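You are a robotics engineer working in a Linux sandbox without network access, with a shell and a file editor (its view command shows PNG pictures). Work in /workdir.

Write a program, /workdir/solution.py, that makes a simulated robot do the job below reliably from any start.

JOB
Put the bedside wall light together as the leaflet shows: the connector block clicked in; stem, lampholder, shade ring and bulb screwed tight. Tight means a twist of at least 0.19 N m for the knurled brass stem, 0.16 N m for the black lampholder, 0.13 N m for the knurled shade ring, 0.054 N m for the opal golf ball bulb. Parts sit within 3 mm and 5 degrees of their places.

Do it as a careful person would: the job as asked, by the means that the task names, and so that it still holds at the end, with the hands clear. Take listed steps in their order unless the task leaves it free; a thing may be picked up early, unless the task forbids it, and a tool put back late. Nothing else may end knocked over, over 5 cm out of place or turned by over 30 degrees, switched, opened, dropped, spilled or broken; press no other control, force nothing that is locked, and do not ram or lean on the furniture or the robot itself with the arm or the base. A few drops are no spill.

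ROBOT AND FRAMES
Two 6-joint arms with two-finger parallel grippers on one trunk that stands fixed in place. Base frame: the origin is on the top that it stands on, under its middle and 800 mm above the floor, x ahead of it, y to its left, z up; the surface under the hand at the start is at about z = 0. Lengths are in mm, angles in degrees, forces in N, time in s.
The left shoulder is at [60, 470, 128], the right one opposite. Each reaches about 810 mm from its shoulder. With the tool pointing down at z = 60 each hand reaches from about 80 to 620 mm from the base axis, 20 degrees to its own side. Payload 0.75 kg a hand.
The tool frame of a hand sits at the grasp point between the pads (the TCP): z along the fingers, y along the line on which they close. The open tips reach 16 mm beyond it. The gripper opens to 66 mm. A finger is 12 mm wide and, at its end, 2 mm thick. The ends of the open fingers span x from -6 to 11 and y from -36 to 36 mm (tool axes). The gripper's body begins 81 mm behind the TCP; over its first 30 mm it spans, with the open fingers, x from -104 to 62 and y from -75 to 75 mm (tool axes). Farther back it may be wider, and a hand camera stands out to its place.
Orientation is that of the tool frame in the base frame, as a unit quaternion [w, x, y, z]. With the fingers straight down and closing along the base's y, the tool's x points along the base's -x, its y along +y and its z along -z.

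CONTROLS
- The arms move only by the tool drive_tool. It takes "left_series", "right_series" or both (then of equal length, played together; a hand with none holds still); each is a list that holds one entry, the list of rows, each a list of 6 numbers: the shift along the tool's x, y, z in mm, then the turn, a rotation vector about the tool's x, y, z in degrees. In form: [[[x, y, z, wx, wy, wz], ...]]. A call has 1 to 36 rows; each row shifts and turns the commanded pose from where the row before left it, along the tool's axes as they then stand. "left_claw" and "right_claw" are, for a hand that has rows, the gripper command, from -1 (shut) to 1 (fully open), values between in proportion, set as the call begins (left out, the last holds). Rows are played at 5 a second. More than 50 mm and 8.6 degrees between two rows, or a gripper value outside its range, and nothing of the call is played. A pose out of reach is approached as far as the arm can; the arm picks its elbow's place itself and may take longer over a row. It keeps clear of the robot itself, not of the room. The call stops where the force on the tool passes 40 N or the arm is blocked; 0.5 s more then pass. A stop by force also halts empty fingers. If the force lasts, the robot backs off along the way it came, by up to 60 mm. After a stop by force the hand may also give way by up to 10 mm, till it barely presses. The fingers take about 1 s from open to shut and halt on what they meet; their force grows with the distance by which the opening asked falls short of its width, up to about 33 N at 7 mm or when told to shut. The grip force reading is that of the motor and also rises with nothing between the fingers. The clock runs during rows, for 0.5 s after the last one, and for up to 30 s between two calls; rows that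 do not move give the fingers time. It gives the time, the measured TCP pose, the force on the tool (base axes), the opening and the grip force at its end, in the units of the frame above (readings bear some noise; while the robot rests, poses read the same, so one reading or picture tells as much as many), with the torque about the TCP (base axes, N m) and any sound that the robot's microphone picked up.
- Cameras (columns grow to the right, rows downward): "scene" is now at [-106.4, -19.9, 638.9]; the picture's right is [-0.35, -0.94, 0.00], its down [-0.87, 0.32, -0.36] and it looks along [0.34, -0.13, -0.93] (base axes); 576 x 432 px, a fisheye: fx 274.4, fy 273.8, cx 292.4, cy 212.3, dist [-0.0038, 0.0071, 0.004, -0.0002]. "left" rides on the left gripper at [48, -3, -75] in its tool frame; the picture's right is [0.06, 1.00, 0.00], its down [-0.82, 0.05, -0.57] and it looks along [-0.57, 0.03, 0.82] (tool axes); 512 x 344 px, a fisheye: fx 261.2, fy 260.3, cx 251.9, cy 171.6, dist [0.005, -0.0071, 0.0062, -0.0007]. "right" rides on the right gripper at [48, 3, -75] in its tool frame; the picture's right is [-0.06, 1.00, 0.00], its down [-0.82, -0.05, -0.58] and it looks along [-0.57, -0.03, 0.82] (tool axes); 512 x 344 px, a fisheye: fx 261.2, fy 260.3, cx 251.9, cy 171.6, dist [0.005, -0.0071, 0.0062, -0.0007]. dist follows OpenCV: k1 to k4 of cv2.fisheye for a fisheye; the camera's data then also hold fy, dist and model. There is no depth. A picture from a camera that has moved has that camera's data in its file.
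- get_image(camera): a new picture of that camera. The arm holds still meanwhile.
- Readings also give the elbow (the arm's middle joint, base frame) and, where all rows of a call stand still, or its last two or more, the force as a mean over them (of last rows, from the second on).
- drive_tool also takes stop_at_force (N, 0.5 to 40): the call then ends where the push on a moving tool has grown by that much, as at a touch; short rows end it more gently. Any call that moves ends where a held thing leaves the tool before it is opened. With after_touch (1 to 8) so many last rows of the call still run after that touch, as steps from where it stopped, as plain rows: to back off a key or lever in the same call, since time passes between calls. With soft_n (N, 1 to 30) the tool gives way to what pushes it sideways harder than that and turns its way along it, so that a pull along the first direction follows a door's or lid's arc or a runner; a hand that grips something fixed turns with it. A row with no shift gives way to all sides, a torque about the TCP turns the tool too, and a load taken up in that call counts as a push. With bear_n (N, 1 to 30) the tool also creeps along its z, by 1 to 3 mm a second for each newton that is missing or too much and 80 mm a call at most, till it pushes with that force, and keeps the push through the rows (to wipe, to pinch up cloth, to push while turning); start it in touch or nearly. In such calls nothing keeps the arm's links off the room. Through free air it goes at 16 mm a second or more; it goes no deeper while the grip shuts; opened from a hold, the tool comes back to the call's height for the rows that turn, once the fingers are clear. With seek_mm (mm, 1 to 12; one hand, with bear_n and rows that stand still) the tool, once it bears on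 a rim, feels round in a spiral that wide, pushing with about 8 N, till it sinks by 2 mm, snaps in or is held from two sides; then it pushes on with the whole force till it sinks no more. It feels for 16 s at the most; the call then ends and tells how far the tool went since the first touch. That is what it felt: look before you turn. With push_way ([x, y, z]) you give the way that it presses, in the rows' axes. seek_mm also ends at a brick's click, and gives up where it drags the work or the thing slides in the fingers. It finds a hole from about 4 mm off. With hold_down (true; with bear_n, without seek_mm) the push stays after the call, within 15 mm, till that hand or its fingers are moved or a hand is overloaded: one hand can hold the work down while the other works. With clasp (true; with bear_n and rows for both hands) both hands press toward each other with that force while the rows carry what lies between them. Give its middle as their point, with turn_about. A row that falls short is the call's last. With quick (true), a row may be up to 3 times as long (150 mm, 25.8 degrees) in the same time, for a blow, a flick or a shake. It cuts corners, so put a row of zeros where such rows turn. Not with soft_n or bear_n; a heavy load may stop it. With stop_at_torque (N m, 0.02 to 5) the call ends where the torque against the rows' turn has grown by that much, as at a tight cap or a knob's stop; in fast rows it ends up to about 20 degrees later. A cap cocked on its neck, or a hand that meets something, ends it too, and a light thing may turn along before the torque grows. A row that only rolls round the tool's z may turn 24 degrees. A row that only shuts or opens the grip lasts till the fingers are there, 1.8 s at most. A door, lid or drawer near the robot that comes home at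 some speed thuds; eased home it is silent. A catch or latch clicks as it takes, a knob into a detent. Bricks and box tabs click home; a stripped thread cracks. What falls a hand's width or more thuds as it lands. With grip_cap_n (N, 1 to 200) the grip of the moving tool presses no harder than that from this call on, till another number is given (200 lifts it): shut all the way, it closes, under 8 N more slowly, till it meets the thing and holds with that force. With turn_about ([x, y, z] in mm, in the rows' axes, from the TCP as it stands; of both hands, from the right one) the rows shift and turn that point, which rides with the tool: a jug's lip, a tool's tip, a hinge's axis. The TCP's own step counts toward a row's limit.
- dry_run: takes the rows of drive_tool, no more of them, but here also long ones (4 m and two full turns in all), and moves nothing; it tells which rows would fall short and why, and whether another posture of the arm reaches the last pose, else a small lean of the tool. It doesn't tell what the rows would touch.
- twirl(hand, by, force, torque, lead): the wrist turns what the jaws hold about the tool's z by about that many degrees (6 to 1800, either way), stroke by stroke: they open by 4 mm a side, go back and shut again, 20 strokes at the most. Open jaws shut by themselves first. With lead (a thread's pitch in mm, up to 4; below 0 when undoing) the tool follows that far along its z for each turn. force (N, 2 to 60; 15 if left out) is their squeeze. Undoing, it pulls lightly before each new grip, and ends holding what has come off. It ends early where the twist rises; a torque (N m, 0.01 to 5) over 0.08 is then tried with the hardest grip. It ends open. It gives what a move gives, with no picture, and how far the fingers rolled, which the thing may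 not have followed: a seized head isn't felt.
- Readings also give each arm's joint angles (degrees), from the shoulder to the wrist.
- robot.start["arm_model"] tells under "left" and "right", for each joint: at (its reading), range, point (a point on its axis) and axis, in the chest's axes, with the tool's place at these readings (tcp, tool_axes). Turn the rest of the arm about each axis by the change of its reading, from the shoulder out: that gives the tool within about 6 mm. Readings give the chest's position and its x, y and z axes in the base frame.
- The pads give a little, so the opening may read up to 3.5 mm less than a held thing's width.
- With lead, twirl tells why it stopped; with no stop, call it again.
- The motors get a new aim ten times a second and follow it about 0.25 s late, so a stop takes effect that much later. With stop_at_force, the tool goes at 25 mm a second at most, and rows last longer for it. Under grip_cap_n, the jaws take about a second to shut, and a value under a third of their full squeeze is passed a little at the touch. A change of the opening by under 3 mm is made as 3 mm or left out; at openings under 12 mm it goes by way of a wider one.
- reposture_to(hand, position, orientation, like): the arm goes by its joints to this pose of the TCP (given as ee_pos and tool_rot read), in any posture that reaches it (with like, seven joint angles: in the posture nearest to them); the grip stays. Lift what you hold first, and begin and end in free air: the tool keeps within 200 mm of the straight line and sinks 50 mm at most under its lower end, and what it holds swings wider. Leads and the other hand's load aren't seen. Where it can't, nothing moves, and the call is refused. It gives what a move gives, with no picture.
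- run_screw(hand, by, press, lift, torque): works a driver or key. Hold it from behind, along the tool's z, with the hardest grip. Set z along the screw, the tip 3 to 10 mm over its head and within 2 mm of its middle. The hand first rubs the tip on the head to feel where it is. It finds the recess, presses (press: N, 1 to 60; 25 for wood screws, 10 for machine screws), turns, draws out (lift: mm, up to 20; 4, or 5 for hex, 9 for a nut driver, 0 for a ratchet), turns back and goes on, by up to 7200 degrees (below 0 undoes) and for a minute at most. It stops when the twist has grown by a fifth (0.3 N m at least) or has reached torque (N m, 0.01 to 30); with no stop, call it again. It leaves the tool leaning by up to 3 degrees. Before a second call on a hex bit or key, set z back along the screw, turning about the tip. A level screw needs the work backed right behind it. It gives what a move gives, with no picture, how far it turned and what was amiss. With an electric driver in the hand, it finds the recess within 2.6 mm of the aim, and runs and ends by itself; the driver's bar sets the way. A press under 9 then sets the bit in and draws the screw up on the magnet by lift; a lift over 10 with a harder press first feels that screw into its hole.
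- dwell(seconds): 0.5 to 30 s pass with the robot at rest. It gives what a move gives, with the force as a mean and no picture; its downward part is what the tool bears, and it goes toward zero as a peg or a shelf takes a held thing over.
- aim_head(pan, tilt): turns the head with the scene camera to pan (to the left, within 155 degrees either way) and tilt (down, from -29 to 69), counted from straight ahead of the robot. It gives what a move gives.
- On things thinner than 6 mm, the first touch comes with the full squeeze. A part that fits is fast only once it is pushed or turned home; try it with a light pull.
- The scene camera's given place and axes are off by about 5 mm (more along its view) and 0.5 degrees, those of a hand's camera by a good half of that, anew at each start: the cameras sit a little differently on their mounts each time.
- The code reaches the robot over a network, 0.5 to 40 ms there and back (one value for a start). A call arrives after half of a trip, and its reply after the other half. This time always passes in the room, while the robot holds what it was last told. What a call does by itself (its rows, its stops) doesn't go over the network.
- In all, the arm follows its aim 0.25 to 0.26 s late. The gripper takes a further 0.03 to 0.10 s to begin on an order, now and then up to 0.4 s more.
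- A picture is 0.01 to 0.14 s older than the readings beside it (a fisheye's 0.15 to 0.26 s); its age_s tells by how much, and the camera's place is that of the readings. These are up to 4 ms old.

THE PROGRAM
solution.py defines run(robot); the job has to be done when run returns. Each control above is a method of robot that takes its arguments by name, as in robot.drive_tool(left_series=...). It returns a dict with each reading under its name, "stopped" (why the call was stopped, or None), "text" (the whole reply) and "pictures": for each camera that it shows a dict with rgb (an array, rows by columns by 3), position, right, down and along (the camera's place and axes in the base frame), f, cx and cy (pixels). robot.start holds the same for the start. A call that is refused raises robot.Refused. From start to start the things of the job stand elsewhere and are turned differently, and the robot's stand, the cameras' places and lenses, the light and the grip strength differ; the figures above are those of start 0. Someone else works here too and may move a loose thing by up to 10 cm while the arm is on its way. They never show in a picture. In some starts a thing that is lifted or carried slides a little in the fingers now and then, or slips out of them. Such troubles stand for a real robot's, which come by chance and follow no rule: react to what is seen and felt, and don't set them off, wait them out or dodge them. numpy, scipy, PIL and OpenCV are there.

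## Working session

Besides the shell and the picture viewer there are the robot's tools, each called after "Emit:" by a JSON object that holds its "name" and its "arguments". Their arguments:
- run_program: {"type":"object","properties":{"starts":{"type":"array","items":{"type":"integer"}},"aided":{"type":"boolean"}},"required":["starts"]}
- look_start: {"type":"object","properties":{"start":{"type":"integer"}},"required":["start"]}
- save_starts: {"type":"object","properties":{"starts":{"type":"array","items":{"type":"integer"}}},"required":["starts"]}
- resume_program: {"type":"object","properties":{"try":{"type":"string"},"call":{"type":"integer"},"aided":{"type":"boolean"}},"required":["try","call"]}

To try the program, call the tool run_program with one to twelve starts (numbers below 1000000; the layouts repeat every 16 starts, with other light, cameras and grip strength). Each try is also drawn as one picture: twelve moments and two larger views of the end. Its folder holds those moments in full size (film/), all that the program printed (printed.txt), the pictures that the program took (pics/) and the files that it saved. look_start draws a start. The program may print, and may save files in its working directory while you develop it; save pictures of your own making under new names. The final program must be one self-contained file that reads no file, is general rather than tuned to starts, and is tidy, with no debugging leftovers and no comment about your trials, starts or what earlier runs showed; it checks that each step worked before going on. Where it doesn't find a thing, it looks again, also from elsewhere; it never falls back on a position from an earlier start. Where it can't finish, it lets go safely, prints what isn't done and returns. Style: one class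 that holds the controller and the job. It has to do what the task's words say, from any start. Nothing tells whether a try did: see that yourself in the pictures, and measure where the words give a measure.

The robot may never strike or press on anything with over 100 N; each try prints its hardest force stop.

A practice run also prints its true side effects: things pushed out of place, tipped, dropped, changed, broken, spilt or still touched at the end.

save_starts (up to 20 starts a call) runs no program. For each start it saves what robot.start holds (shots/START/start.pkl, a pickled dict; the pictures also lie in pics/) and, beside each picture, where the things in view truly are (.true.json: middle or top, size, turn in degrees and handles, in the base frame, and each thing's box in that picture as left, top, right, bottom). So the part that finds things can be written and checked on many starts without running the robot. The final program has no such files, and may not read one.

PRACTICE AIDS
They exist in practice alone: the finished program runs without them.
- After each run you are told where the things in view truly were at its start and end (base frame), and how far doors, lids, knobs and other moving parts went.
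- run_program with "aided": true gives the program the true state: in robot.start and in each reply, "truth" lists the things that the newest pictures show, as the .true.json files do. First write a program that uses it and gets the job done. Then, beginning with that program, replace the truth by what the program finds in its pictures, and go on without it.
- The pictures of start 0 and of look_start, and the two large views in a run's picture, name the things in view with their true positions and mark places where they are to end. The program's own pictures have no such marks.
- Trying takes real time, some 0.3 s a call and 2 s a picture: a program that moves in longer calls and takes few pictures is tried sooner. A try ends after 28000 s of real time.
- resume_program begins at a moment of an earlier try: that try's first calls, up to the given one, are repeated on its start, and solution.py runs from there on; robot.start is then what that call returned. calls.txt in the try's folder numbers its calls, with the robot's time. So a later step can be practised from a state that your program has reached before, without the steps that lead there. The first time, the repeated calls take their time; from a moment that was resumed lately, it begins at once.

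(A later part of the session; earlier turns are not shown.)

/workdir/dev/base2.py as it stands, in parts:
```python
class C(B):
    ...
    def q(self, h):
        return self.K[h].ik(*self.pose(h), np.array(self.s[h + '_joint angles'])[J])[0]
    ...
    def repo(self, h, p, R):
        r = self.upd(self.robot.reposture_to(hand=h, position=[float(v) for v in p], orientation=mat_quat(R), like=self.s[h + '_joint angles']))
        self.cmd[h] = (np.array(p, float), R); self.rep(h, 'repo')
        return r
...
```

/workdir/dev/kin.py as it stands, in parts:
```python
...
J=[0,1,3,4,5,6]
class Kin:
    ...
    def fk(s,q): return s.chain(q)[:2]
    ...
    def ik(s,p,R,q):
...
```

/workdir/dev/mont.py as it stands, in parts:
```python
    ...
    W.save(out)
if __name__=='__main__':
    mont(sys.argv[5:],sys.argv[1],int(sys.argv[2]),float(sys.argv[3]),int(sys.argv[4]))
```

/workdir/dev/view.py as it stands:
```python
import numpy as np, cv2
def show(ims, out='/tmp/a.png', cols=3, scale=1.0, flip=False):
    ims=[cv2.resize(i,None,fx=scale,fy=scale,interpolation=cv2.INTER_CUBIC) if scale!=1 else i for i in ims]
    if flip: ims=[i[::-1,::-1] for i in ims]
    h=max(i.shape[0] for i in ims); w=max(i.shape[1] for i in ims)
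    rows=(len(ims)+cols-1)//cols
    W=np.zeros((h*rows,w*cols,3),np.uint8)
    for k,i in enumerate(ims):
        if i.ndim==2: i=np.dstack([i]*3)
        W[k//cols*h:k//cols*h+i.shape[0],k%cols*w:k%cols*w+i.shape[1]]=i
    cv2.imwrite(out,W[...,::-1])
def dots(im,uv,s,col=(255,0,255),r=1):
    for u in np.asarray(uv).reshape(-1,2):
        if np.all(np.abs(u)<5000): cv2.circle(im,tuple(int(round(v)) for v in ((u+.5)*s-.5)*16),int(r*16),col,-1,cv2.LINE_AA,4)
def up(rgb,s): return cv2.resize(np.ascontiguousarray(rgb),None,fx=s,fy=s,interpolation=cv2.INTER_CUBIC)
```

View /tmp/a.png

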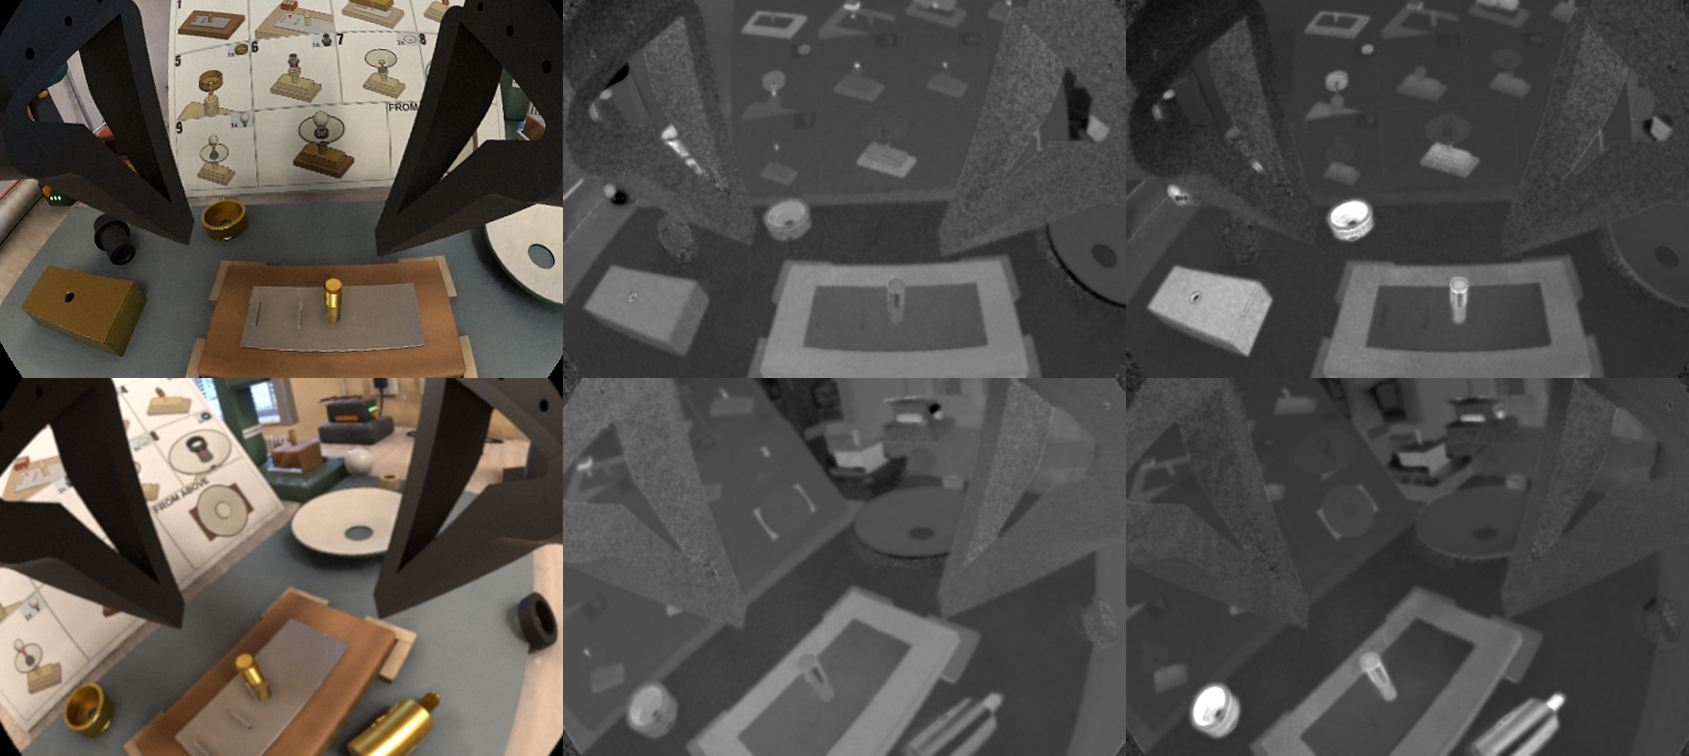

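```bash
cd /workdir; mkdir -p src; cat > src/a_geom.py <<'EOF'
import cv2
import numpy as np
from scipy.spatial.transform import Rotation

# ---------------------------------------------------------------- geometry

UP = np.array([0., 0., 1.])


def rot(vector):
    """Rotation matrix of a rotation vector in degrees."""
    return cv2.Rodrigues(np.radians(np.asarray(vector, float)))[0]


def rot_vector(matrix):
    return Rotation.from_matrix(matrix).as_rotvec(degrees=True)


def unit(v):
    v = np.asarray(v, float)
    return v / (np.linalg.norm(v, axis=-1, keepdims=True) + 1e-12)


def pose(p=(0, 0, 0), R=np.eye(3)):
    T = np.eye(4)
    T[:3, :3], T[:3, 3] = R, p
    return T


def shift(x=0., y=0., z=0.):
    return pose((x, y, z))


def turn(x=0., y=0., z=0.):
    return pose(R=rot((x, y, z)))


def twist(v):
    """Pose of a six-vector: a shift and a rotation vector."""
    return pose(v[:3], rot(v[3:6]))


def untwist(T):
    return np.r_[T[:3, 3], rot_vector(T[:3, :3])]


def inv(T):
    return pose(-T[:3, :3].T @ T[:3, 3], T[:3, :3].T)


def apply(T, points):
    return np.asarray(points, float) @ T[:3, :3].T + T[:3, 3]


def nearest_rotation(M):
    u, _, v = np.linalg.svd(M)
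    return u @ v


def wrap(angle, period=360.):
    return (angle + period / 2) % period - period / 2


def heading(v):
    return np.degrees(np.arctan2(v[1], v[0]))


def angle_between(a, b):
    return np.degrees(np.arccos(np.clip(unit(a) @ unit(b), -1, 1)))


def swing(a, b):
    """The least rotation that takes direction a to direction b."""
    axis = np.cross(a, b)
    if np.linalg.norm(axis) < 1e-9:
        axis = np.cross(a, (0.6, 0.8, 0.))
    return rot(unit(axis) * angle_between(a, b))

EOF
cat > src/b_vision.py <<'EOF'

# ------------------------------------------------------------------ vision

# How an edge shows: weights of the fall, from inside to outside, of the
# brightness, the redness and the yellowness, and of any step in brightness.
OAK = (0., 1.6, .6, 0.)
STEEL = (0., -1.6, -.6, 0.)
BRASS = (0., 0., 1., .25)
BLACK = (-1., 0., 0., 0.)
WHITE = (1., 0., 0., 0.)
ORANGE = (0., 1., .4, 0.)
MAT = (-.4, -2., -1., 0.)
CREASE = (0., 0., 0., 1.)
NONE = (0., 0., 0., 0.)


class Picture:
    """A fisheye picture, split into brightness, redness and yellowness."""

    def __init__(self, data):
        self.focal = np.array([data['f'], data['fy']])
        self.centre = np.array([data['cx'], data['cy']])
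        self.dist = np.array(data['dist'])
        axes = np.array([data['right'], data['down'], data['along']], float).T
        self.given = pose(data['position'], nearest_rotation(axes))
        self.rgb = cv2.GaussianBlur(data['rgb'].astype(np.float32), (0, 0), .6)
        r, g, b = cv2.split(np.log(cv2.GaussianBlur(self.rgb, (0, 0), .5) + 10))
        self.tones = np.dstack([(r + g + b) / 3, r - g, g - b])
        self.size = np.array(r.shape[::-1])
        self.hidden = np.zeros(r.shape, np.uint8)

    def stretch(self, angle):
        a = angle * angle
        k = self.dist
        return 1 + a * (k[0] + a * (k[1] + a * (k[2] + a * k[3])))

    def project(self, points):
        """Pixels of points that are given in the camera's frame."""
        radius = np.hypot(points[..., 0], points[..., 1]) + 1e-9
        angle = np.arctan2(radius, points[..., 2])
        scale = angle * self.stretch(angle) / radius
        return points[..., :2] * scale[..., None] * self.focal + self.centre

    def rays(self, pixels):
        m = (np.asarray(pixels, float) - self.centre) / self.focal
        radius = np.hypot(m[..., 0], m[..., 1]) + 1e-9
        angle = radius
        for _ in range(5):
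            angle = radius / self.stretch(angle)
        return np.concatenate([m * (np.sin(angle) / radius)[..., None], np.cos(angle)[..., None]], -1)

    @staticmethod
    def sample(image, pixels):
        grid = pixels.reshape(len(pixels), -1, 2).astype(np.float32)
        values = cv2.remap(image, grid, None, cv2.INTER_LINEAR, borderMode=cv2.BORDER_REPLICATE)
        return values.reshape(pixels.shape[:-1] + image.shape[2:])

    def shows(self, pixels):
        inside = np.all((pixels > 3) & (pixels < self.size - 4), -1)
        inside &= np.linalg.norm((pixels - self.centre) / self.focal, axis=-1) < 1.03
        at = np.clip(np.rint(pixels).astype(int), 0, self.size - 1)
        return inside & (self.hidden[at[..., 1], at[..., 0]] == 0)

    def marks(self, edges):
        """Pixels and outward normals of edges that are given in the camera's frame."""
        at = self.project(edges[:, :3])
        normal = unit(self.project(edges[:, :3] + .1 * edges[:, 3:6]) - at)[:, ::-1] * (1, -1)
        outward = self.project(edges[:, :3] + .1 * edges[:, 6:9]) - at
        return at, normal * np.where(np.sum(normal * outward, 1) < 0, -1, 1)[:, None]

    def profiles(self, image, at, normal, steps):
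        along = normal[:, ::-1] * (1, -1)
        line = at[:, None] + steps[None, :, None] * normal[:, None]
        return sum(self.sample(image, line + side * along[:, None]) for side in (-1.3, 0, 1.3)) / 3

    @staticmethod
    def response(fall, look):
        return np.sum(fall * look[..., :3], -1) + np.abs(fall[..., 0]) * look[..., 3]

    def find_edges(self, at, normal, look, reach):
        """How far along each normal its edge lies, and how clearly it shows."""
        steps = np.arange(-reach - 1.5, reach + 1.75, .5)
        tones = self.profiles(self.tones, at, normal, steps)
        response = self.response(tones[:, :-4] - tones[:, 4:], look[:, None])
        steps = steps[3:-3]
        before, here, after = response[:, :-2], response[:, 1:-1], response[:, 2:]
        peaks = np.where((here >= before) & (here > after), here, 0)
        best = np.argmax(np.sqrt(np.clip(peaks, 0, .5)) * np.exp(-.5 * (steps / reach) ** 2), 1)
        pick = np.arange(len(at)), best
        bend = np.minimum(before[pick] - 2 * here[pick] + after[pick], -1e-6)
        offset = steps[best] + np.clip(.25 * (before[pick] - after[pick]) / bend, -.5, .5)
        steps = np.arange(-2.5, 2.75, .5)
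        colours = self.profiles(self.rgb, at + offset[:, None] * normal, normal, steps)
        slope = np.sum(np.diff(colours, axis=1) * unit(colours[:, -1] - colours[:, 0])[:, None], -1)
        slope = np.clip(slope, 0, None) ** 2 + 1e-6
        offset += np.clip(slope @ (steps[1:] - .25) / slope.sum(1), -1, 1)
        return offset, np.clip((peaks[pick] - .03) / .12, 0, 1)


def edge_rows(points, tangents, outward, look):
    columns = [np.broadcast_to(np.asarray(c, float), (len(points), np.shape(c)[-1]))
               for c in (points, tangents, outward, look)]
    return np.hstack(columns)


def move_edges(T, edges):
    R = T[:3, :3].T
    return np.hstack([edges[:, :3] @ R + T[:3, 3], edges[:, 3:6] @ R, edges[:, 6:9] @ R, edges[:, 9:]])


class Block:
    """A box between two corners."""

    def __init__(self, low, high, look, crease=NONE, step=4.):
        self.low, self.high = np.array(low, float), np.array(high, float)
        self.middle = (self.low + self.high) / 2
        self.radius = np.linalg.norm(self.high - self.middle)
        self.look, self.crease, self.step = look, crease, step

    def contains(self, p):
        return np.all((p > self.low + .15) & (p < self.high - .15), -1)

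    def edges(self, eye):
        rows, axes, ends = [np.zeros((0, 13))], np.eye(3), {-1: self.low, 1: self.high}
        for i, j, k in ((0, 1, 2), (1, 2, 0), (2, 0, 1)):
            count = int((self.high[i] - self.low[i]) / self.step)
            run = np.linspace(self.low[i], self.high[i], count + 2)[1:-1]
            for a, b in ((-1, -1), (-1, 1), (1, -1), (1, 1)):
                faces = int(a * (eye[j] - ends[a][j]) > 0) + int(b * (eye[k] - ends[b][k]) > 0)
                look = (NONE, self.look, self.crease)[faces]
                if any(look):
                    points = run[:, None] * axes[i] + ends[a][j] * axes[j] + ends[b][k] * axes[k]
                    rows.append(edge_rows(points, axes[i], a * axes[j] + b * axes[k], look))
        return np.vstack(rows)


class Lathed:
    """A body turned about z from an outline of (radius, z), anticlockwise."""

    def __init__(self, outline, look, crease=NONE, step=3., rims=None):
        self.outline = np.array(outline, float)
        self.look, self.crease, self.step, self.rims = look, crease, step, rims or {}
        self.sides = np.roll(self.outline, -1, 0) - self.outline
        self.normals = unit(self.sides)[:, ::-1] * (1, -1)
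        self.low, (self.width, self.top) = self.outline[:, 1].min(), self.outline.max(0)
        self.middle = np.array([0, 0, (self.low + self.top) / 2])
        self.radius = np.hypot(self.width, (self.top - self.low) / 2)
        grid = np.zeros((int(10 * (self.top - self.low)) + 11, int(10 * self.width) + 6), np.uint8)
        cv2.fillPoly(grid, [np.rint(10 * (self.outline - (0, self.low - .5))).astype(np.int32)], 1)
        self.grid = cv2.erode(grid, np.ones((5, 5), np.uint8)) > 0

    def contains(self, p):
        row = np.clip(10 * (p[..., 2] - self.low + .5), 0, self.grid.shape[0] - 1).astype(int)
        column = np.minimum(10 * np.hypot(p[..., 0], p[..., 1]), self.grid.shape[1] - 1).astype(int)
        return self.grid[row, column]

    def edges(self, eye):
        rows = []
        distance, bearing = np.hypot(eye[0], eye[1]) + 1e-6, np.arctan2(eye[1], eye[0])
        for i, (r, z) in enumerate(self.outline):
            n0, n1, side = self.normals[i - 1], self.normals[i], self.sides[i]
            if r > 0:
                a = np.linspace(0, 2 * np.pi, max(12, int(2 * np.pi * r / self.step)), endpoint=False)
                out = np.c_[np.cos(a), np.sin(a), 0 * a]
                faces = sum((n[0] * (out @ eye - r) + n[1] * (eye[2] - z) > 0).astype(int) for n in (n0, n1))
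                convex = n0[0] * n1[1] - n0[1] * n1[0] > 0
                looks = self.rims.get(i, (self.look if convex else NONE, self.crease if n0 @ n1 < .8 else NONE))
                n = n0 + n1
                rows.append(edge_rows(r * out + z * UP, np.cross(UP, out), n[0] * out + n[1] * UP,
                                      np.array((NONE,) + looks)[faces]))
            if n1[0] > .1:
                cosine = (r - n1[1] / n1[0] * (eye[2] - z)) / distance
                count = int(np.linalg.norm(side) / self.step)
                run = np.linspace(0, 1, count + 2)[1:-1, None]
                for way in (-1, 1) if abs(cosine) < 1 else ():
                    a = bearing + way * np.arccos(cosine)
                    frame = np.array([[np.cos(a), np.sin(a), 0], UP])
                    rows.append(edge_rows((self.outline[i] + run * side) @ frame, unit(side) @ frame,
                                          n1 @ frame, self.look))
        rows = np.vstack(rows)
        return rows[np.any(rows[:, 9:], 1)]


def in_sight(points, solids):
    """Which points the camera sees past the solids, given as (solid, pose in the camera's frame)."""
    seen = np.ones(len(points), bool)
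    rays, far = unit(points), np.linalg.norm(points, axis=1)
    for solid, T in solids:
        middle = apply(T, solid.middle)
        closest = rays @ middle
        half = np.sqrt(np.clip(solid.radius ** 2 - middle @ middle + closest ** 2, 0, None))
        near, end = np.maximum(closest - half, 0), np.minimum(closest + half, far - .5)
        test = np.flatnonzero(seen & (end > near))
        if len(test):
            spread = np.linspace(0, 1, 70) ** 1.5
            depth = end[test, None] - spread * (end - near)[test, None]
            seen[test] = ~solid.contains(apply(inv(T), rays[test, None] * depth[..., None])).any(1)
    return seen


def visible_edges(picture, solids, T, others=()):
    """The edges of a body that show in the picture, in the body's frame; T is its pose in the camera's."""
    edges = np.vstack([solid.edges(inv(T)[:3, 3]) for solid in solids])
    edges = edges[picture.shows(picture.project(apply(T, edges[:, :3])))]
    return edges[in_sight(apply(T, edges[:, :3]), [(solid, T) for solid in solids] + list(others))]


class Fit:
    """Fits bodies to the edges in pictures.

    A sight is (picture, solids, place, others): place(x) is the pose of the solids in
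    the camera's frame, and others are the (solid, pose) that may hide them.  The
    unknowns x are expected near zero, within spread.
    """

    def __init__(self, sights, spread, x=None, reaches=(8, 5, 3, 2, 2)):
        self.spread = np.asarray(spread, float)
        self.x = np.zeros(len(spread)) if x is None else np.array(x, float)
        for reach in reaches:
            self.refine(sights, reach)

    def refine(self, sights, reach):
        slopes, offsets, weights = [np.zeros((0, len(self.x)))], [np.zeros(0)], [np.zeros(0)]
        self.counts = []
        for picture, solids, place, others in sights:
            T = place(self.x)
            edges = visible_edges(picture, solids, T, others)
            self.counts.append(len(edges))
            if len(edges):
                at, normal = picture.marks(move_edges(T, edges))
                offset, clear = picture.find_edges(at, normal, edges[:, 9:], reach)
                moved = [picture.project(apply(place(self.x + d), edges[:, :3])) - at
                         for d in .01 * np.eye(len(self.x))]
                slopes.append(100 * np.sum(np.array(moved) * normal, -1).T)
                offsets.append(offset)
                weights.append(clear)
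        A, b, clear = np.vstack(slopes), np.concatenate(offsets), np.concatenate(weights)
        step = np.zeros(len(self.x))
        for width in reach * np.array([1., .7, .5, .35, .3, .3]):
            w = clear / (1 + ((b - A @ step) / width) ** 2) ** 2
            self.information = A.T @ (A * w[:, None]) + np.diag(self.spread ** -2.)
            step = np.linalg.solve(self.information, A.T @ (w * b) - self.x / self.spread ** 2)
        self.x = self.x + step
        self.hits = clear * np.exp(-.5 * ((b - A @ step) / .8) ** 2)
        self.support = self.hits.sum()
        self.share = self.support / max(len(b), 1)

    def doubt(self):
        return np.sqrt(np.diag(np.linalg.inv(self.information)))


def edge_scores(picture, edges, poses, blur=1.5):
    """How well a body's edges lie on the picture's at each of several poses close to each other."""
    normal = picture.marks(move_edges(poses[len(poses) // 2], edges))[1]
    at = picture.project(np.einsum('kij,nj->kni', poses[:, :3, :3], edges[:, :3]) + poses[:, None, :3, 3])
    tones = cv2.GaussianBlur(picture.tones, (0, 0), blur)
    fall = picture.sample(tones, at - 1.5 * blur * normal) - picture.sample(tones, at + 1.5 * blur * normal)
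    return np.mean(np.tanh(picture.response(fall, edges[:, 9:]) / .3) * picture.shows(at), 1)

EOF
cat > dev/lib.py <<'EOF'
import sys, pickle, glob, json, time
sys.path.insert(0,'/workdir/dev')
for f in sorted(glob.glob('/workdir/src/[a-y]_*.py')):
    exec(compile(open(f).read(),f,'exec'))
from view import *
np.set_printoptions(precision=2,suppress=True,linewidth=170)
def draw(im,pic,solids,T,s,others=(),col=(255,0,255),r=.8):
    e=visible_edges(pic,solids,T,others)
    if len(e): dots(im,pic.project(apply(T,e[:,:3])),s,col,r)
def qmat(q): return Rotation.from_quat([q[1],q[2],q[3],q[0]]).as_matrix()
EOF
python3 - <<'EOF'
exec(open('dev/lib.py').read())
D=pickle.load(open('runs/004_start0/log.pkl','rb'))
ims=[]
for h in ('left','right'):
    A=np.array([e['pic']['rgb'] for e in D['log'] if e['cam']==h])
    m=np.percentile(A,85,axis=0).astype(np.uint8)
    im=up(np.clip(m.astype(float)*1.5,0,255).astype(np.uint8),1.7)
    e=[e for e in D['log'] if e['cam']==h][0]
    pic=Picture(e['pic']); T=inv(pic.given)@pose(e['s'][h+'_ee_pos'],qmat(e['s'][h+'_tool_rot']))
    print(inv(T))
    dots(im,pic.project(apply(T,[[x,y,z] for x in (-6,6) for y in (-33,33) for z in (16,0,-20,-40)])),1.7,r=2)
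    ims.append(im)
show(ims,cols=2)
EOF
```

```text
[[  0.06  -0.82  -0.57  47.54]
 [  1.     0.05   0.03  -2.75]
 [  0.    -0.57   0.82 -74.43]
 [  0.     0.     0.     1.  ]]
[[ -0.06  -0.82  -0.57  47.09]
 [  1.    -0.05  -0.03   3.54]
 [  0.    -0.57   0.82 -74.66]
 [  0.     0.     0.     1.  ]]
```

View /tmp/a.png

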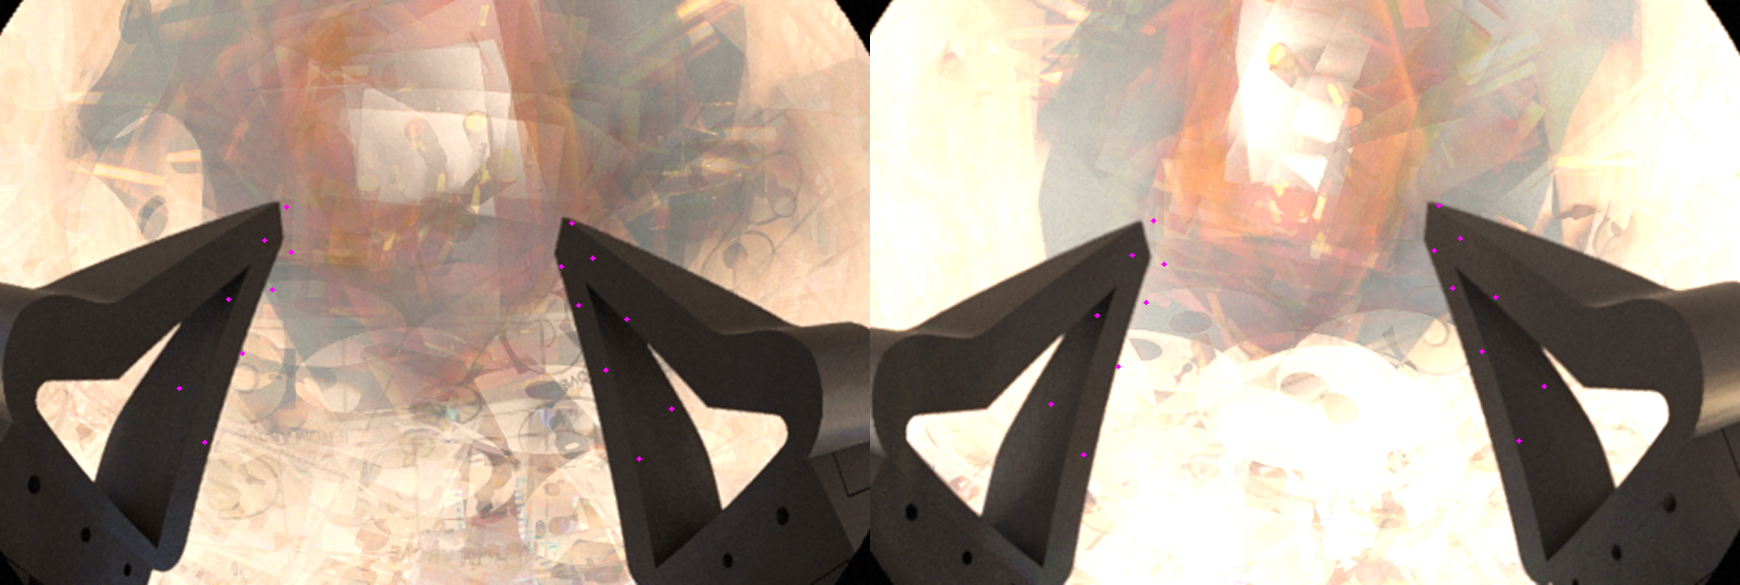

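```bash
cd /workdir; cat > dev/ba1.py <<'EOF'
exec(open('/workdir/dev/lib.py').read())
def bench(d):
    # frame: origin at pattress middle on table level, x ahead
    a,b,zt,zp,rn,zn=d
    return [Block((-45,-80,12),(45,80,zt),OAK),Block((-a,-b,zt),(a,b,zp),STEEL,step=3),
            Lathed([(0,zp),(rn,zp),(rn,zn),(0,zn)],BRASS,step=2),Block((-140,-360,0),(140,360,12),MAT,step=10)]
def locate(pic,solids,T0,rng=24):
    # T0 : world in camera
    e=visible_edges(pic,solids[:2],T0)
    g=np.arange(-rng,rng+1,2.)
    Ts=np.array([T0@shift(x,y,0) for x in g for y in g])
    s=edge_scores(pic,e,Ts,2.5); T1=Ts[np.argmax(s)]
    f=Fit([(pic,solids,lambda x:T1@twist(x),())],[10,10,10,4,4,4],reaches=(10,8,5,3,2,2))
    return T1@twist(f.x),f
if __name__=='__main__':
  out={}
  for run in ('004_start0','004_start6'):
    D=pickle.load(open(f'/workdir/runs/{run}/log.pkl','rb'))
    hid={}
    for h in ('left','right'):
        A=np.array([e['pic']['rgb'] for e in D['log'] if e['cam']==h]).mean(3)
        hid[h]=cv2.dilate((np.percentile(A,80,axis=0)<60).astype(np.uint8),np.ones((7,7),np.uint8))
    d=np.array([25,56,30,31,5,68.]); W=shift(260,-10,0)
    pics=[];Ts=[]
    for e in D['log']:
        pic=Picture(e['pic']); pic.hidden=hid[e['cam']]; pics.append(pic)
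        T,f=locate(pic,bench(d),inv(pic.given)@W); Ts.append(T)
    for it in range(5):
        # numerical Schur step on the dims through refits
        S=bench(d); H=np.zeros((6,6)); g=np.zeros(6); sh=[]
        for i,pic in enumerate(pics):
            T=Ts[i]; f=Fit([(pic,S,lambda x:T@twist(x),())],[10,10,10,4,4,4],reaches=(3,2)); T=Ts[i]=T@twist(f.x); sh.append(f.share)
            rows=[];J=[]
            for k,s in enumerate(S):
                e=visible_edges(pic,[s],T,[(o,T) for o in S if o is not s]); rows.append(e); P=e[:,:3]; j=np.zeros((len(e),6,3))
                if k==0: j[:,2,2]=P[:,2]>d[2]-.01
                if k==1: j[:,0,0]=P[:,0]/d[0]; j[:,1,1]=P[:,1]/d[1]; j[:,3,2]=P[:,2]>d[3]-.01; j[:,2,2]=P[:,2]<d[2]+.01
                if k==2: j[:,4,:2]=P[:,:2]/d[4]; j[:,5,2]=P[:,2]>d[5]-.01
                J.append(j)
            e=np.vstack(rows); J=np.vstack(J); at,n=pic.marks(move_edges(T,e)); o,c=pic.find_edges(at,n,e[:,9:],3)
            A=np.array([np.sum((pic.project(apply(T,e[:,:3]+.01*J[:,k]))-at)*n,1)*100 for k in range(6)]+[np.sum((pic.project(apply(T@twist(x),e[:,:3]))-at)*n,1)*100 for x in .01*np.eye(6)]).T
            w=c/(1+(o/1.5)**2)**2; M=A.T@(A*w[:,None]); v=A.T@(w*o); K=M[:6,6:]@np.linalg.inv(M[6:,6:])
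            H+=M[:6,:6]-K@M[6:,:6]; g+=v[:6]-K@v[6:]
        d=d+np.linalg.solve(H,g); print(d,np.mean(sh).round(2),np.min(sh).round(2))
    out[run]=[W@inv(T) for T in Ts]
    ims=[]
    for i in (1,9,20,26):
        im=up(D['log'][i]['pic']['rgb'],1.7); draw(im,pics[i],bench(d),Ts[i],1.7); ims.append(im)
    show(ims,cols=2,flip=True)
  pickle.dump(out,open('/tmp/ba1.pkl','wb'))
EOF
time python3 dev/ba1.py
```

```text
[23.84 55.19 28.64 31.67  4.64 67.25] 0.63 0.54
[23.49 54.94 28.32 31.9   4.58 66.9 ] 0.79 0.68
[23.4  54.87 28.27 31.98  4.57 66.8 ] 0.82 0.69
[23.38 54.85 28.27 32.02  4.56 66.79] 0.83 0.69
[23.37 54.84 28.27 32.04  4.56 66.79] 0.83 0.69
[23.83 55.21 28.8  31.79  4.69 67.38] 0.63 0.55
[23.49 54.94 28.42 31.96  4.63 66.96] 0.78 0.59
[23.38 54.86 28.33 32.04  4.62 66.88] 0.82 0.61
[23.35 54.83 28.29 32.07  4.61 66.85] 0.82 0.63
[23.33 54.82 28.28 32.08  4.61 66.84] 0.82 0.63
real	0m13.308s
user	0m12.693s
sys	0m0.313s
```

View /tmp/a.png

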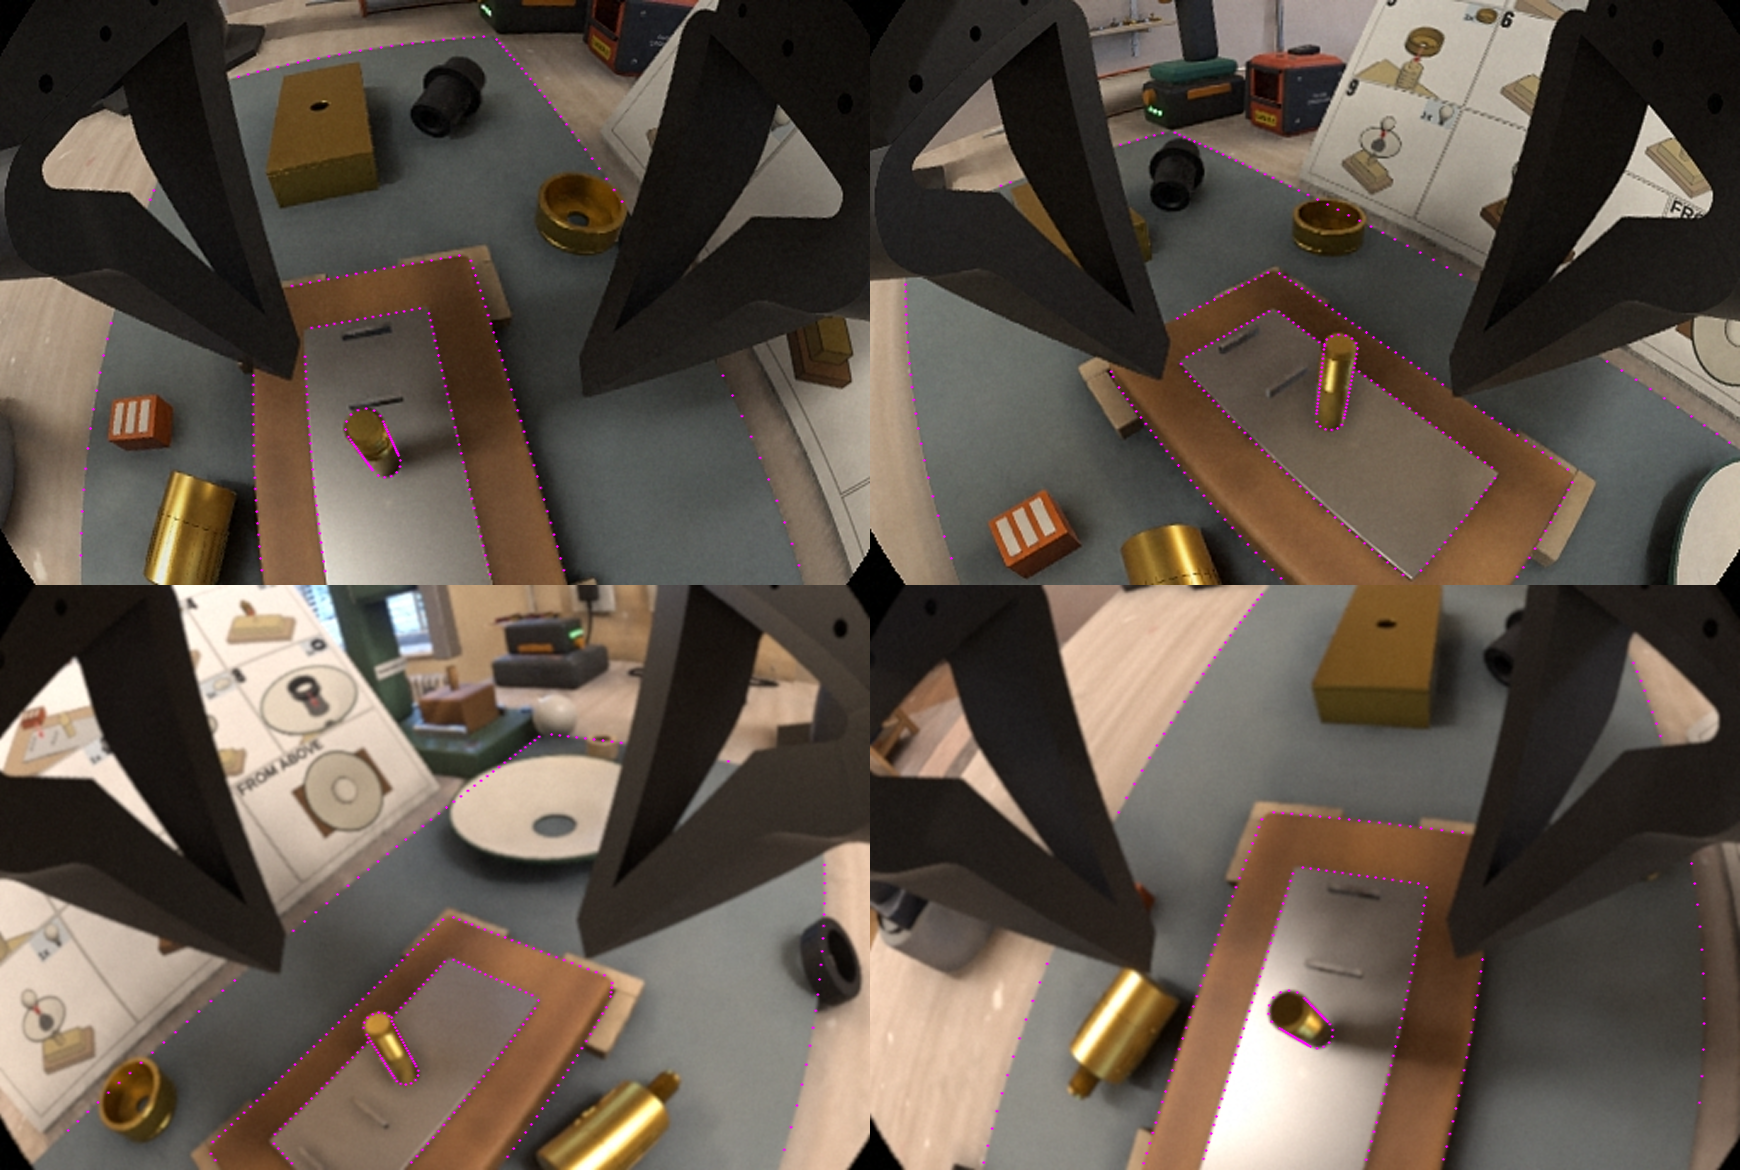

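```bash
cd /workdir; python3 - <<'EOF'
s=open('src/b_vision.py').read()
s=s.replace('''    """A box between two corners."""

    def __init__(self, low, high, look, crease=NONE, step=4.):''','''    """A box between two corners, its edges rounded by the fillet."""

    def __init__(self, low, high, look, crease=NONE, step=4., fillet=0.):''')
s=s.replace('''        self.look, self.crease, self.step = look, crease, step

    def contains(self, p):
        return np.all((p > self.low + .15) & (p < self.high - .15), -1)
''','''        self.look, self.crease, self.step, self.fillet = look, crease, step, fillet

    def contains(self, p):
        skin = .15 + .35 * self.fillet
        return np.all((p > self.low + skin) & (p < self.high - skin), -1)
''')
s=s.replace('''        rows, axes, ends = [np.zeros((0, 13))], np.eye(3), {-1: self.low, 1: self.high}
''','''        rows, axes = [np.zeros((0, 13))], np.eye(3)
        ends = {-1: self.low + self.fillet, 1: self.high - self.fillet}
''')
s=s.replace('''            count = int((self.high[i] - self.low[i]) / self.step)
            run = np.linspace(self.low[i], self.high[i], count + 2)[1:-1]''','''            count = int((ends[1][i] - ends[-1][i]) / self.step + .01)
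            run = np.linspace(ends[-1][i], ends[1][i], count + 2)[1:-1]''')
s=s.replace('''                    points = run[:, None] * axes[i] + ends[a][j] * axes[j] + ends[b][k] * axes[k]
                    rows.append(edge_rows(points, axes[i], a * axes[j] + b * axes[k], look))''','''                    foot, out = ends[a][j] * axes[j] + ends[b][k] * axes[k], a * axes[j] + b * axes[k]
                    side = unit(np.cross(axes[i], eye - foot))
                    foot = foot + self.fillet * (side * np.sign(side @ out) if faces == 1 else unit(out))
                    rows.append(edge_rows(run[:, None] * axes[i] + foot, axes[i], out, look))''')
open('src/b_vision.py','w').write(s)
EOF
cat >> dev/lib.py <<'EOF'
def fit_dims(make,d,items,iters=6,spread=(10,10,10,4,4,4),reach=3,prior=3.,verbose=True,basis=None):
    """items: list of [pic,T,others]; T is refined in place within spread. make(d)->solids"""
    d=np.array(d,float); d0=d.copy(); n=len(d); spread=np.array(spread,float)
    for it in range(iters):
        S=make(d); H=np.eye(n)/prior**2; g=(d0-d)/prior**2; sh=[]
        Sd=[make(d+1e-3*k) for k in np.eye(n)]
        for item in items:
            pic,T,oth=item
            f=Fit([(pic,S,lambda x:T@twist(x),oth)],spread,reaches=(reach,2)); T=item[1]=T@twist(f.x); sh.append(f.share)
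            eye=inv(T)[:3,3]; e=np.vstack([s.edges(eye) for s in S]); P=apply(T,e[:,:3])
            ok=pic.shows(pic.project(P))&in_sight(P,[(s,T) for s in S]+list(oth))
            E=[np.vstack([s.edges(eye) for s in SS]) for SS in Sd]
            if any(len(x)!=len(e) for x in E) or ok.sum()<8: continue
            e=e[ok]; at,nn=pic.marks(move_edges(T,e)); o,c=pic.find_edges(at,nn,e[:,9:],reach)
            A=np.array([np.sum((pic.project(apply(T,x[ok,:3]))-at)*nn,1)*1e3 for x in E]+[np.sum((pic.project(apply(T@twist(x),e[:,:3]))-at)*nn,1)*100 for x in .01*np.eye(6)]).T
            w=c/(1+(o/(reach/2))**2)**2*(np.abs(A).max(1)<30); M=A.T@(A*w[:,None]); v=A.T@(w*o); K=M[:n,n:]@np.linalg.inv(M[n:,n:]+np.diag(spread**-2))
            H+=M[:n,:n]-K@M[n:,:n]; g+=v[:n]-K@v[n:]
        d=d+np.linalg.solve(H,g)
    if verbose: print(d,'sd',np.sqrt(np.diag(np.linalg.inv(H))),'share',np.mean(sh).round(2),np.min(sh).round(2))
    return d
EOF
cat > dev/ba2.py <<'EOF'
exec(open('/workdir/dev/lib.py').read())
def bench(d):
    a,b,zt,zp,rn,zn,fil,r0,zs,pa,pb,ya,yb,cw,cz=d
    return [Block((-pa,-pb,12),(pa,pb,zt),OAK,fillet=fil),Block((-a,-b,zt-.5),(a,b,zp),STEEL,step=3),
            Lathed([(0,zp),(r0,zp),(r0,zs),(rn,zs+.5),(rn,zn),(0,zn)],BRASS,step=2),Block((-140,-360,0),(140,360,12),MAT,step=10)]
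prev=pickle.load(open('/tmp/ba1.pkl','rb')); W=shift(260,-10,0); items=[]; meta=[]
for run in ('004_start0','004_start6'):
    D=pickle.load(open(f'/workdir/runs/{run}/log.pkl','rb'))
    hid={}
    for h in ('left','right'):
        A=np.array([e['pic']['rgb'] for e in D['log'] if e['cam']==h]).mean(3)
        hid[h]=cv2.dilate((np.percentile(A,80,axis=0)<60).astype(np.uint8),np.ones((7,7),np.uint8))
    for e,C in zip(D['log'],prev[run]):
        pic=Picture(e['pic']); pic.hidden=hid[e['cam']]; items.append([pic,inv(C)@W,()]); meta.append((run,e['cam'],e['s'],pic.given))
d=fit_dims(bench,[23.3,54.8,30,32,4.9,67,3.1,4.2,50,45,80,0,0,0,0],items,iters=8)
pickle.dump([m+(W@inv(i[1]),) for m,i in zip(meta,items)],open('/tmp/ba2.pkl','wb'))
# rectified mosaics of the plate
ims=[]
g=np.stack(np.meshgrid(np.arange(60,-10,-.125),np.arange(25,-25,-.125)),-1)
for z in (32,34.5,37):
    acc=[]
    for pic,T,_ in items:
        P=np.dstack([g[...,1],g[...,0],0*g[...,0]+z]); uv=pic.project(apply(T,P))
        v=Picture.sample(pic.tones[...,0].copy(),uv); v=v-cv2.GaussianBlur(v,(0,0),20); v[~pic.shows(uv)]=np.nan; acc.append(np.abs(v))
    ims.append(np.clip(np.nanmean(acc,0)*1500,0,255).astype(np.uint8))
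show(ims,cols=3)
EOF
time python3 dev/ba2.py
```

```text
[23.3 54.8 30.  32.   4.9 67.   3.1  4.2 50.  45.  80.   0.   0.   0.   0. ] sd [3. 3. 3. 3. 3. 3. 3. 3. 3. 3. 3. 3. 3. 3. 3.] share 0.82 0.65
real	0m28.504s
user	0m27.724s
sys	0m0.853s
```

View /tmp/a.png

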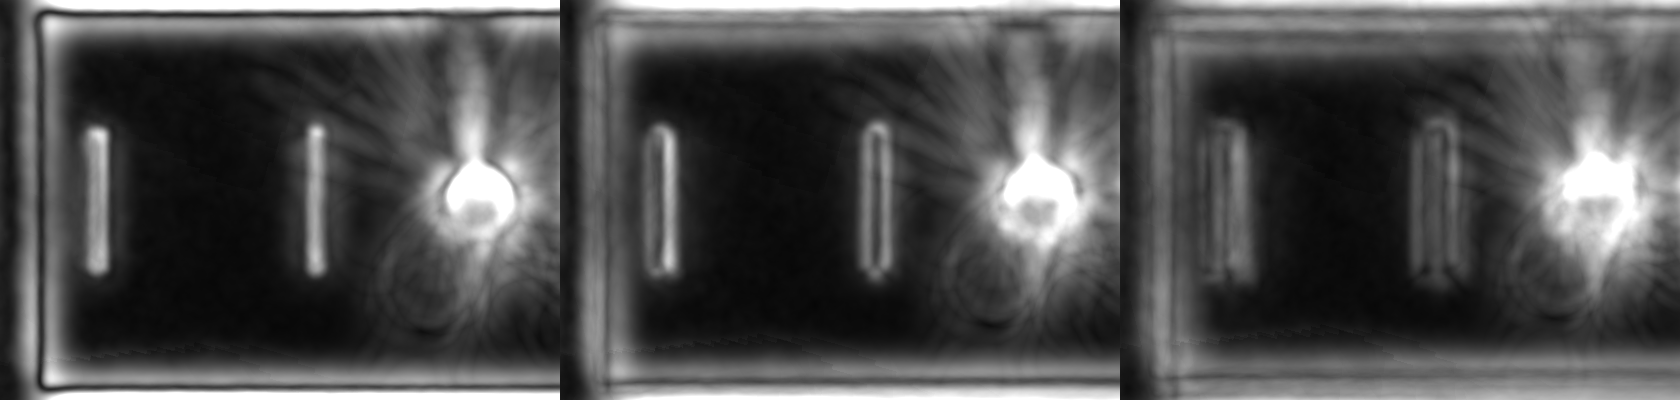

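```bash
cd /workdir; sed -i 's/d=fit_dims(bench,\[23.3,54.8,30,32,4.9,67,3.1,4.2,50,45,80,0,0,0,0\]/d=fit_dims(bench,np.array([23.3,54.8,30,32,4.9,67,3.1,4.2,50,45,80,0,0,0,0])+np.random.rand(15)*.1/' dev/ba2.py; python3 dev/ba2.py
cat > dev/err1.py <<'EOF'
exec(open('/workdir/dev/lib.py').read())
from kin import Kin,J
from scipy.optimize import least_squares
M=pickle.load(open('/tmp/ba2.pkl','rb'))
for run in ('004_start0','004_start6'):
  st=pickle.load(open(f'/workdir/runs/{run}/log.pkl','rb'))['start']
  for h in ('left','right'):
    K=Kin(st,h); E=[m for m in M if m[0]==run and m[1]==h]
    mount=twist(np.mean([untwist(inv(pose(m[2][h+'_ee_pos'],qmat(m[2][h+'_tool_rot'])))@m[3]) for m in E],0))
    Q=[]
    for m in E:
        T=m[3]@inv(mount); Q.append(K.ik(T[:3,3],T[:3,:3],np.array(m[2][h+'_joint angles'])[J])[0])
    def res(x):
        out=[]
        for m,q in zip(E,Q):
            C=pose(*K.fk(q+x[:6]))@mount@twist(x[6:12])
            out.append(np.r_[m[4][:3,3]-C[:3,3],3*rot_vector(m[4][:3,:3]@C[:3,:3].T)])
        return np.r_[np.concatenate(out),x[:6]/3,x[6:9]/3,x[9:12]/.3]
    r=least_squares(res,np.zeros(12)); R=r.fun[:-12].reshape(-1,6)/[1,1,1,3,3,3]
    print(run,h,'dq',r.x[:6],'mount',r.x[6:],'\n   rms',R.std(0),'raw mean',res(np.zeros(12))[:-12].reshape(-1,6).mean(0)/[1,1,1,3,3,3])
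    if run=='004_start0':
      for m,q in zip(E,Q):
        T=m[4]@inv(mount@twist(r.x[6:12])); qt=K.ik(T[:3,3],T[:3,:3],q)[0]
        print('    ',q.round(0),qt-q)
EOF
python3 dev/err1.py
```

```text
[23.56 54.91 32.17 32.09  4.73 67.04  6.73  4.33 51.19 45.61 80.52  0.03  0.06  0.04  0.01] sd [0.03 0.05 0.19 0.15 0.02 0.16 0.17 0.02 0.2  0.05 0.08 3.   3.   3.   3.  ] share 0.85 0.7
004_start0 left dq [-0.3  -0.92  0.75  1.8  -1.08 -5.49] mount [ 2.77 -0.75 -1.66 -0.1  -0.12 -0.04] 
   rms [0.45 0.73 0.74 0.07 0.09 0.1 ] raw mean [-2.19  3.83  5.75 -2.26  0.35 -4.49]
     [47. 42. 54. 37. 97. 55.] [-0.35 -1.13  1.34  1.61 -1.27 -5.96]
     [ 64.  37.  61.   3.  83. 143.] [-0.4  -0.93  0.77  1.91 -1.06 -5.67]
     [ 72.  23.  84. -11.  67.   5.] [-0.25 -0.92  0.54  1.89 -0.9  -5.36]
     [ 77.  31.  65. -18.  88.  82.] [-0.13 -1.02  0.9   1.61 -1.23 -5.11]
     [ 68.  41.  53.  -5.  94. -42.] [-0.31 -1.22  1.34  1.91 -1.38 -5.5 ]
     [ 74.  16.  91. -17.  57.   9.] [-0.23 -0.94  0.58  1.83 -1.05 -5.42]
     [ 74.  16.  91. -17.  54.  28.] [-0.17 -0.93  0.49  1.76 -0.89 -5.3 ]
     [ 63.  31.  71.   4.  78. 156.] [-0.4  -0.85  0.66  1.9  -1.02 -5.65]
     [ 53.  26.  89.  35.  56. 112.] [-0.39 -0.75  0.63  2.13 -0.89 -5.9 ]
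     [ 76.  38.  59. -13.  87. 123.] [-0.25 -0.95  0.72  1.77 -1.18 -5.36]
     [ 58.  33.  70.  20.  74. 140.] [-0.4  -0.92  0.84  1.94 -1.18 -5.69]
     [ 75.  42.  48. -16.  95. 122.] [-0.26 -1.21  1.21  1.86 -1.36 -5.33]
     [ 61.  27.  76.  14.  73. -37.] [-0.35 -1.08  1.1   1.98 -1.34 -5.76]
     [ 70.  20.  88.  -1.  56. 117.] [-0.3  -0.91  0.62  1.94 -1.15 -5.66]
     [ 53.  49.  36.  26. 103.  62.] [-0.34 -1.65  2.36  1.68 -1.88 -5.93]
     [ 60.  34.  60.  10.  93. -14.] [-0.37 -1.17  1.22  1.84 -1.32 -5.65]
     [56. 32. 71. 20. 82. 82.] [-0.33 -0.97  0.94  1.86 -1.22 -5.75]
     [54. 36. 60. 21. 84. 26.] [-0.37 -1.1   1.25  1.89 -1.32 -5.71]
004_start0 right dq [-0.    0.29 -0.45 -0.7   0.68  2.25] mount [ 3.33 -0.87 -1.35  0.07  0.03  0.02] 
   rms [0.25 0.26 0.4  0.07 0.12 0.06] raw mean [ 2.02  1.85  0.06 -0.72 -0.36 -2.02]
     [ 76.  33.  57. -10.  97.  15.] [-0.01  0.26 -0.43 -0.73  0.67  2.26]
     [ 57.  48.  36.  14. 105. -61.] [-0.04  0.67 -1.17 -0.56  1.14  2.34]
     [ 77.  27.  73. -21.  85. 129.] [-0.04  0.15 -0.3  -0.77  0.49  2.2 ]
     [ 60.  44.  49.  15. 106.  76.] [ 0.06  0.44 -0.74 -0.68  0.9   2.4 ]
     [ 64.  25.  72.   3.  85. 132.] [-0.04  0.29 -0.47 -0.65  0.74  2.13]
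     [ 74.   8. 102. -19.  52.   8.] [-0.07  0.26 -0.31 -0.69  0.4   2.18]
     [ 62.  29.  64.   5.  91. 150.] [-0.02  0.36 -0.61 -0.7   0.79  2.21]
     [ 62.  26.  77.   9.  73. 114.] [-0.03  0.31 -0.42 -0.55  0.61  2.15]
     [ 64.  49.  40.   6. 105. -46.] [ 0.06  0.45 -0.9  -0.82  1.07  2.27]
     [71. 29. 66. -9. 84. 43.] [-0.03  0.35 -0.46 -0.73  0.6   2.23]
     [ 80.  27.  81. -22.  77. 116.] [ 0.12  0.29 -0.33 -1.01  0.66  2.59]
     [ 67.  21.  90.   5.  55. 120.] [-0.03  0.32 -0.46 -0.59  0.7   2.16]
     [62. 13. 94. 13. 58. -5.] [-0.03  0.24 -0.33 -0.55  0.63  2.24]
     [ 70.  41.  47.  -6. 100. 141.] [ 0.03  0.35 -0.66 -0.71  0.79  2.18]
     [ 49.  23.  83.  28.  76. 108.] [-0.02  0.4  -0.53 -0.55  0.74  2.26]
     [ 60.  23.  77.   8.  80. 136.] [-0.07  0.28 -0.4  -0.59  0.64  2.12]
004_start6 left dq [ 0.32  0.87 -1.65 -2.2   2.17 -2.71] mount [-0.84  1.76  1.23 -0.05 -0.01  0.03] 
   rms [0.53 0.93 0.54 0.15 0.1  0.13] raw mean [ 2.63  0.42 -0.04  2.   -1.5  -3.47]
004_start6 right dq [ 0.7  -0.6   1.22 -0.74 -2.75  1.75] mount [-1.67 -0.64  5.3  -0.04  0.    0.04] 
   rms [0.35 0.55 0.32 0.16 0.11 0.1 ] raw mean [-2.81  2.59 -5.9   1.58 -1.48 -0.99]
```

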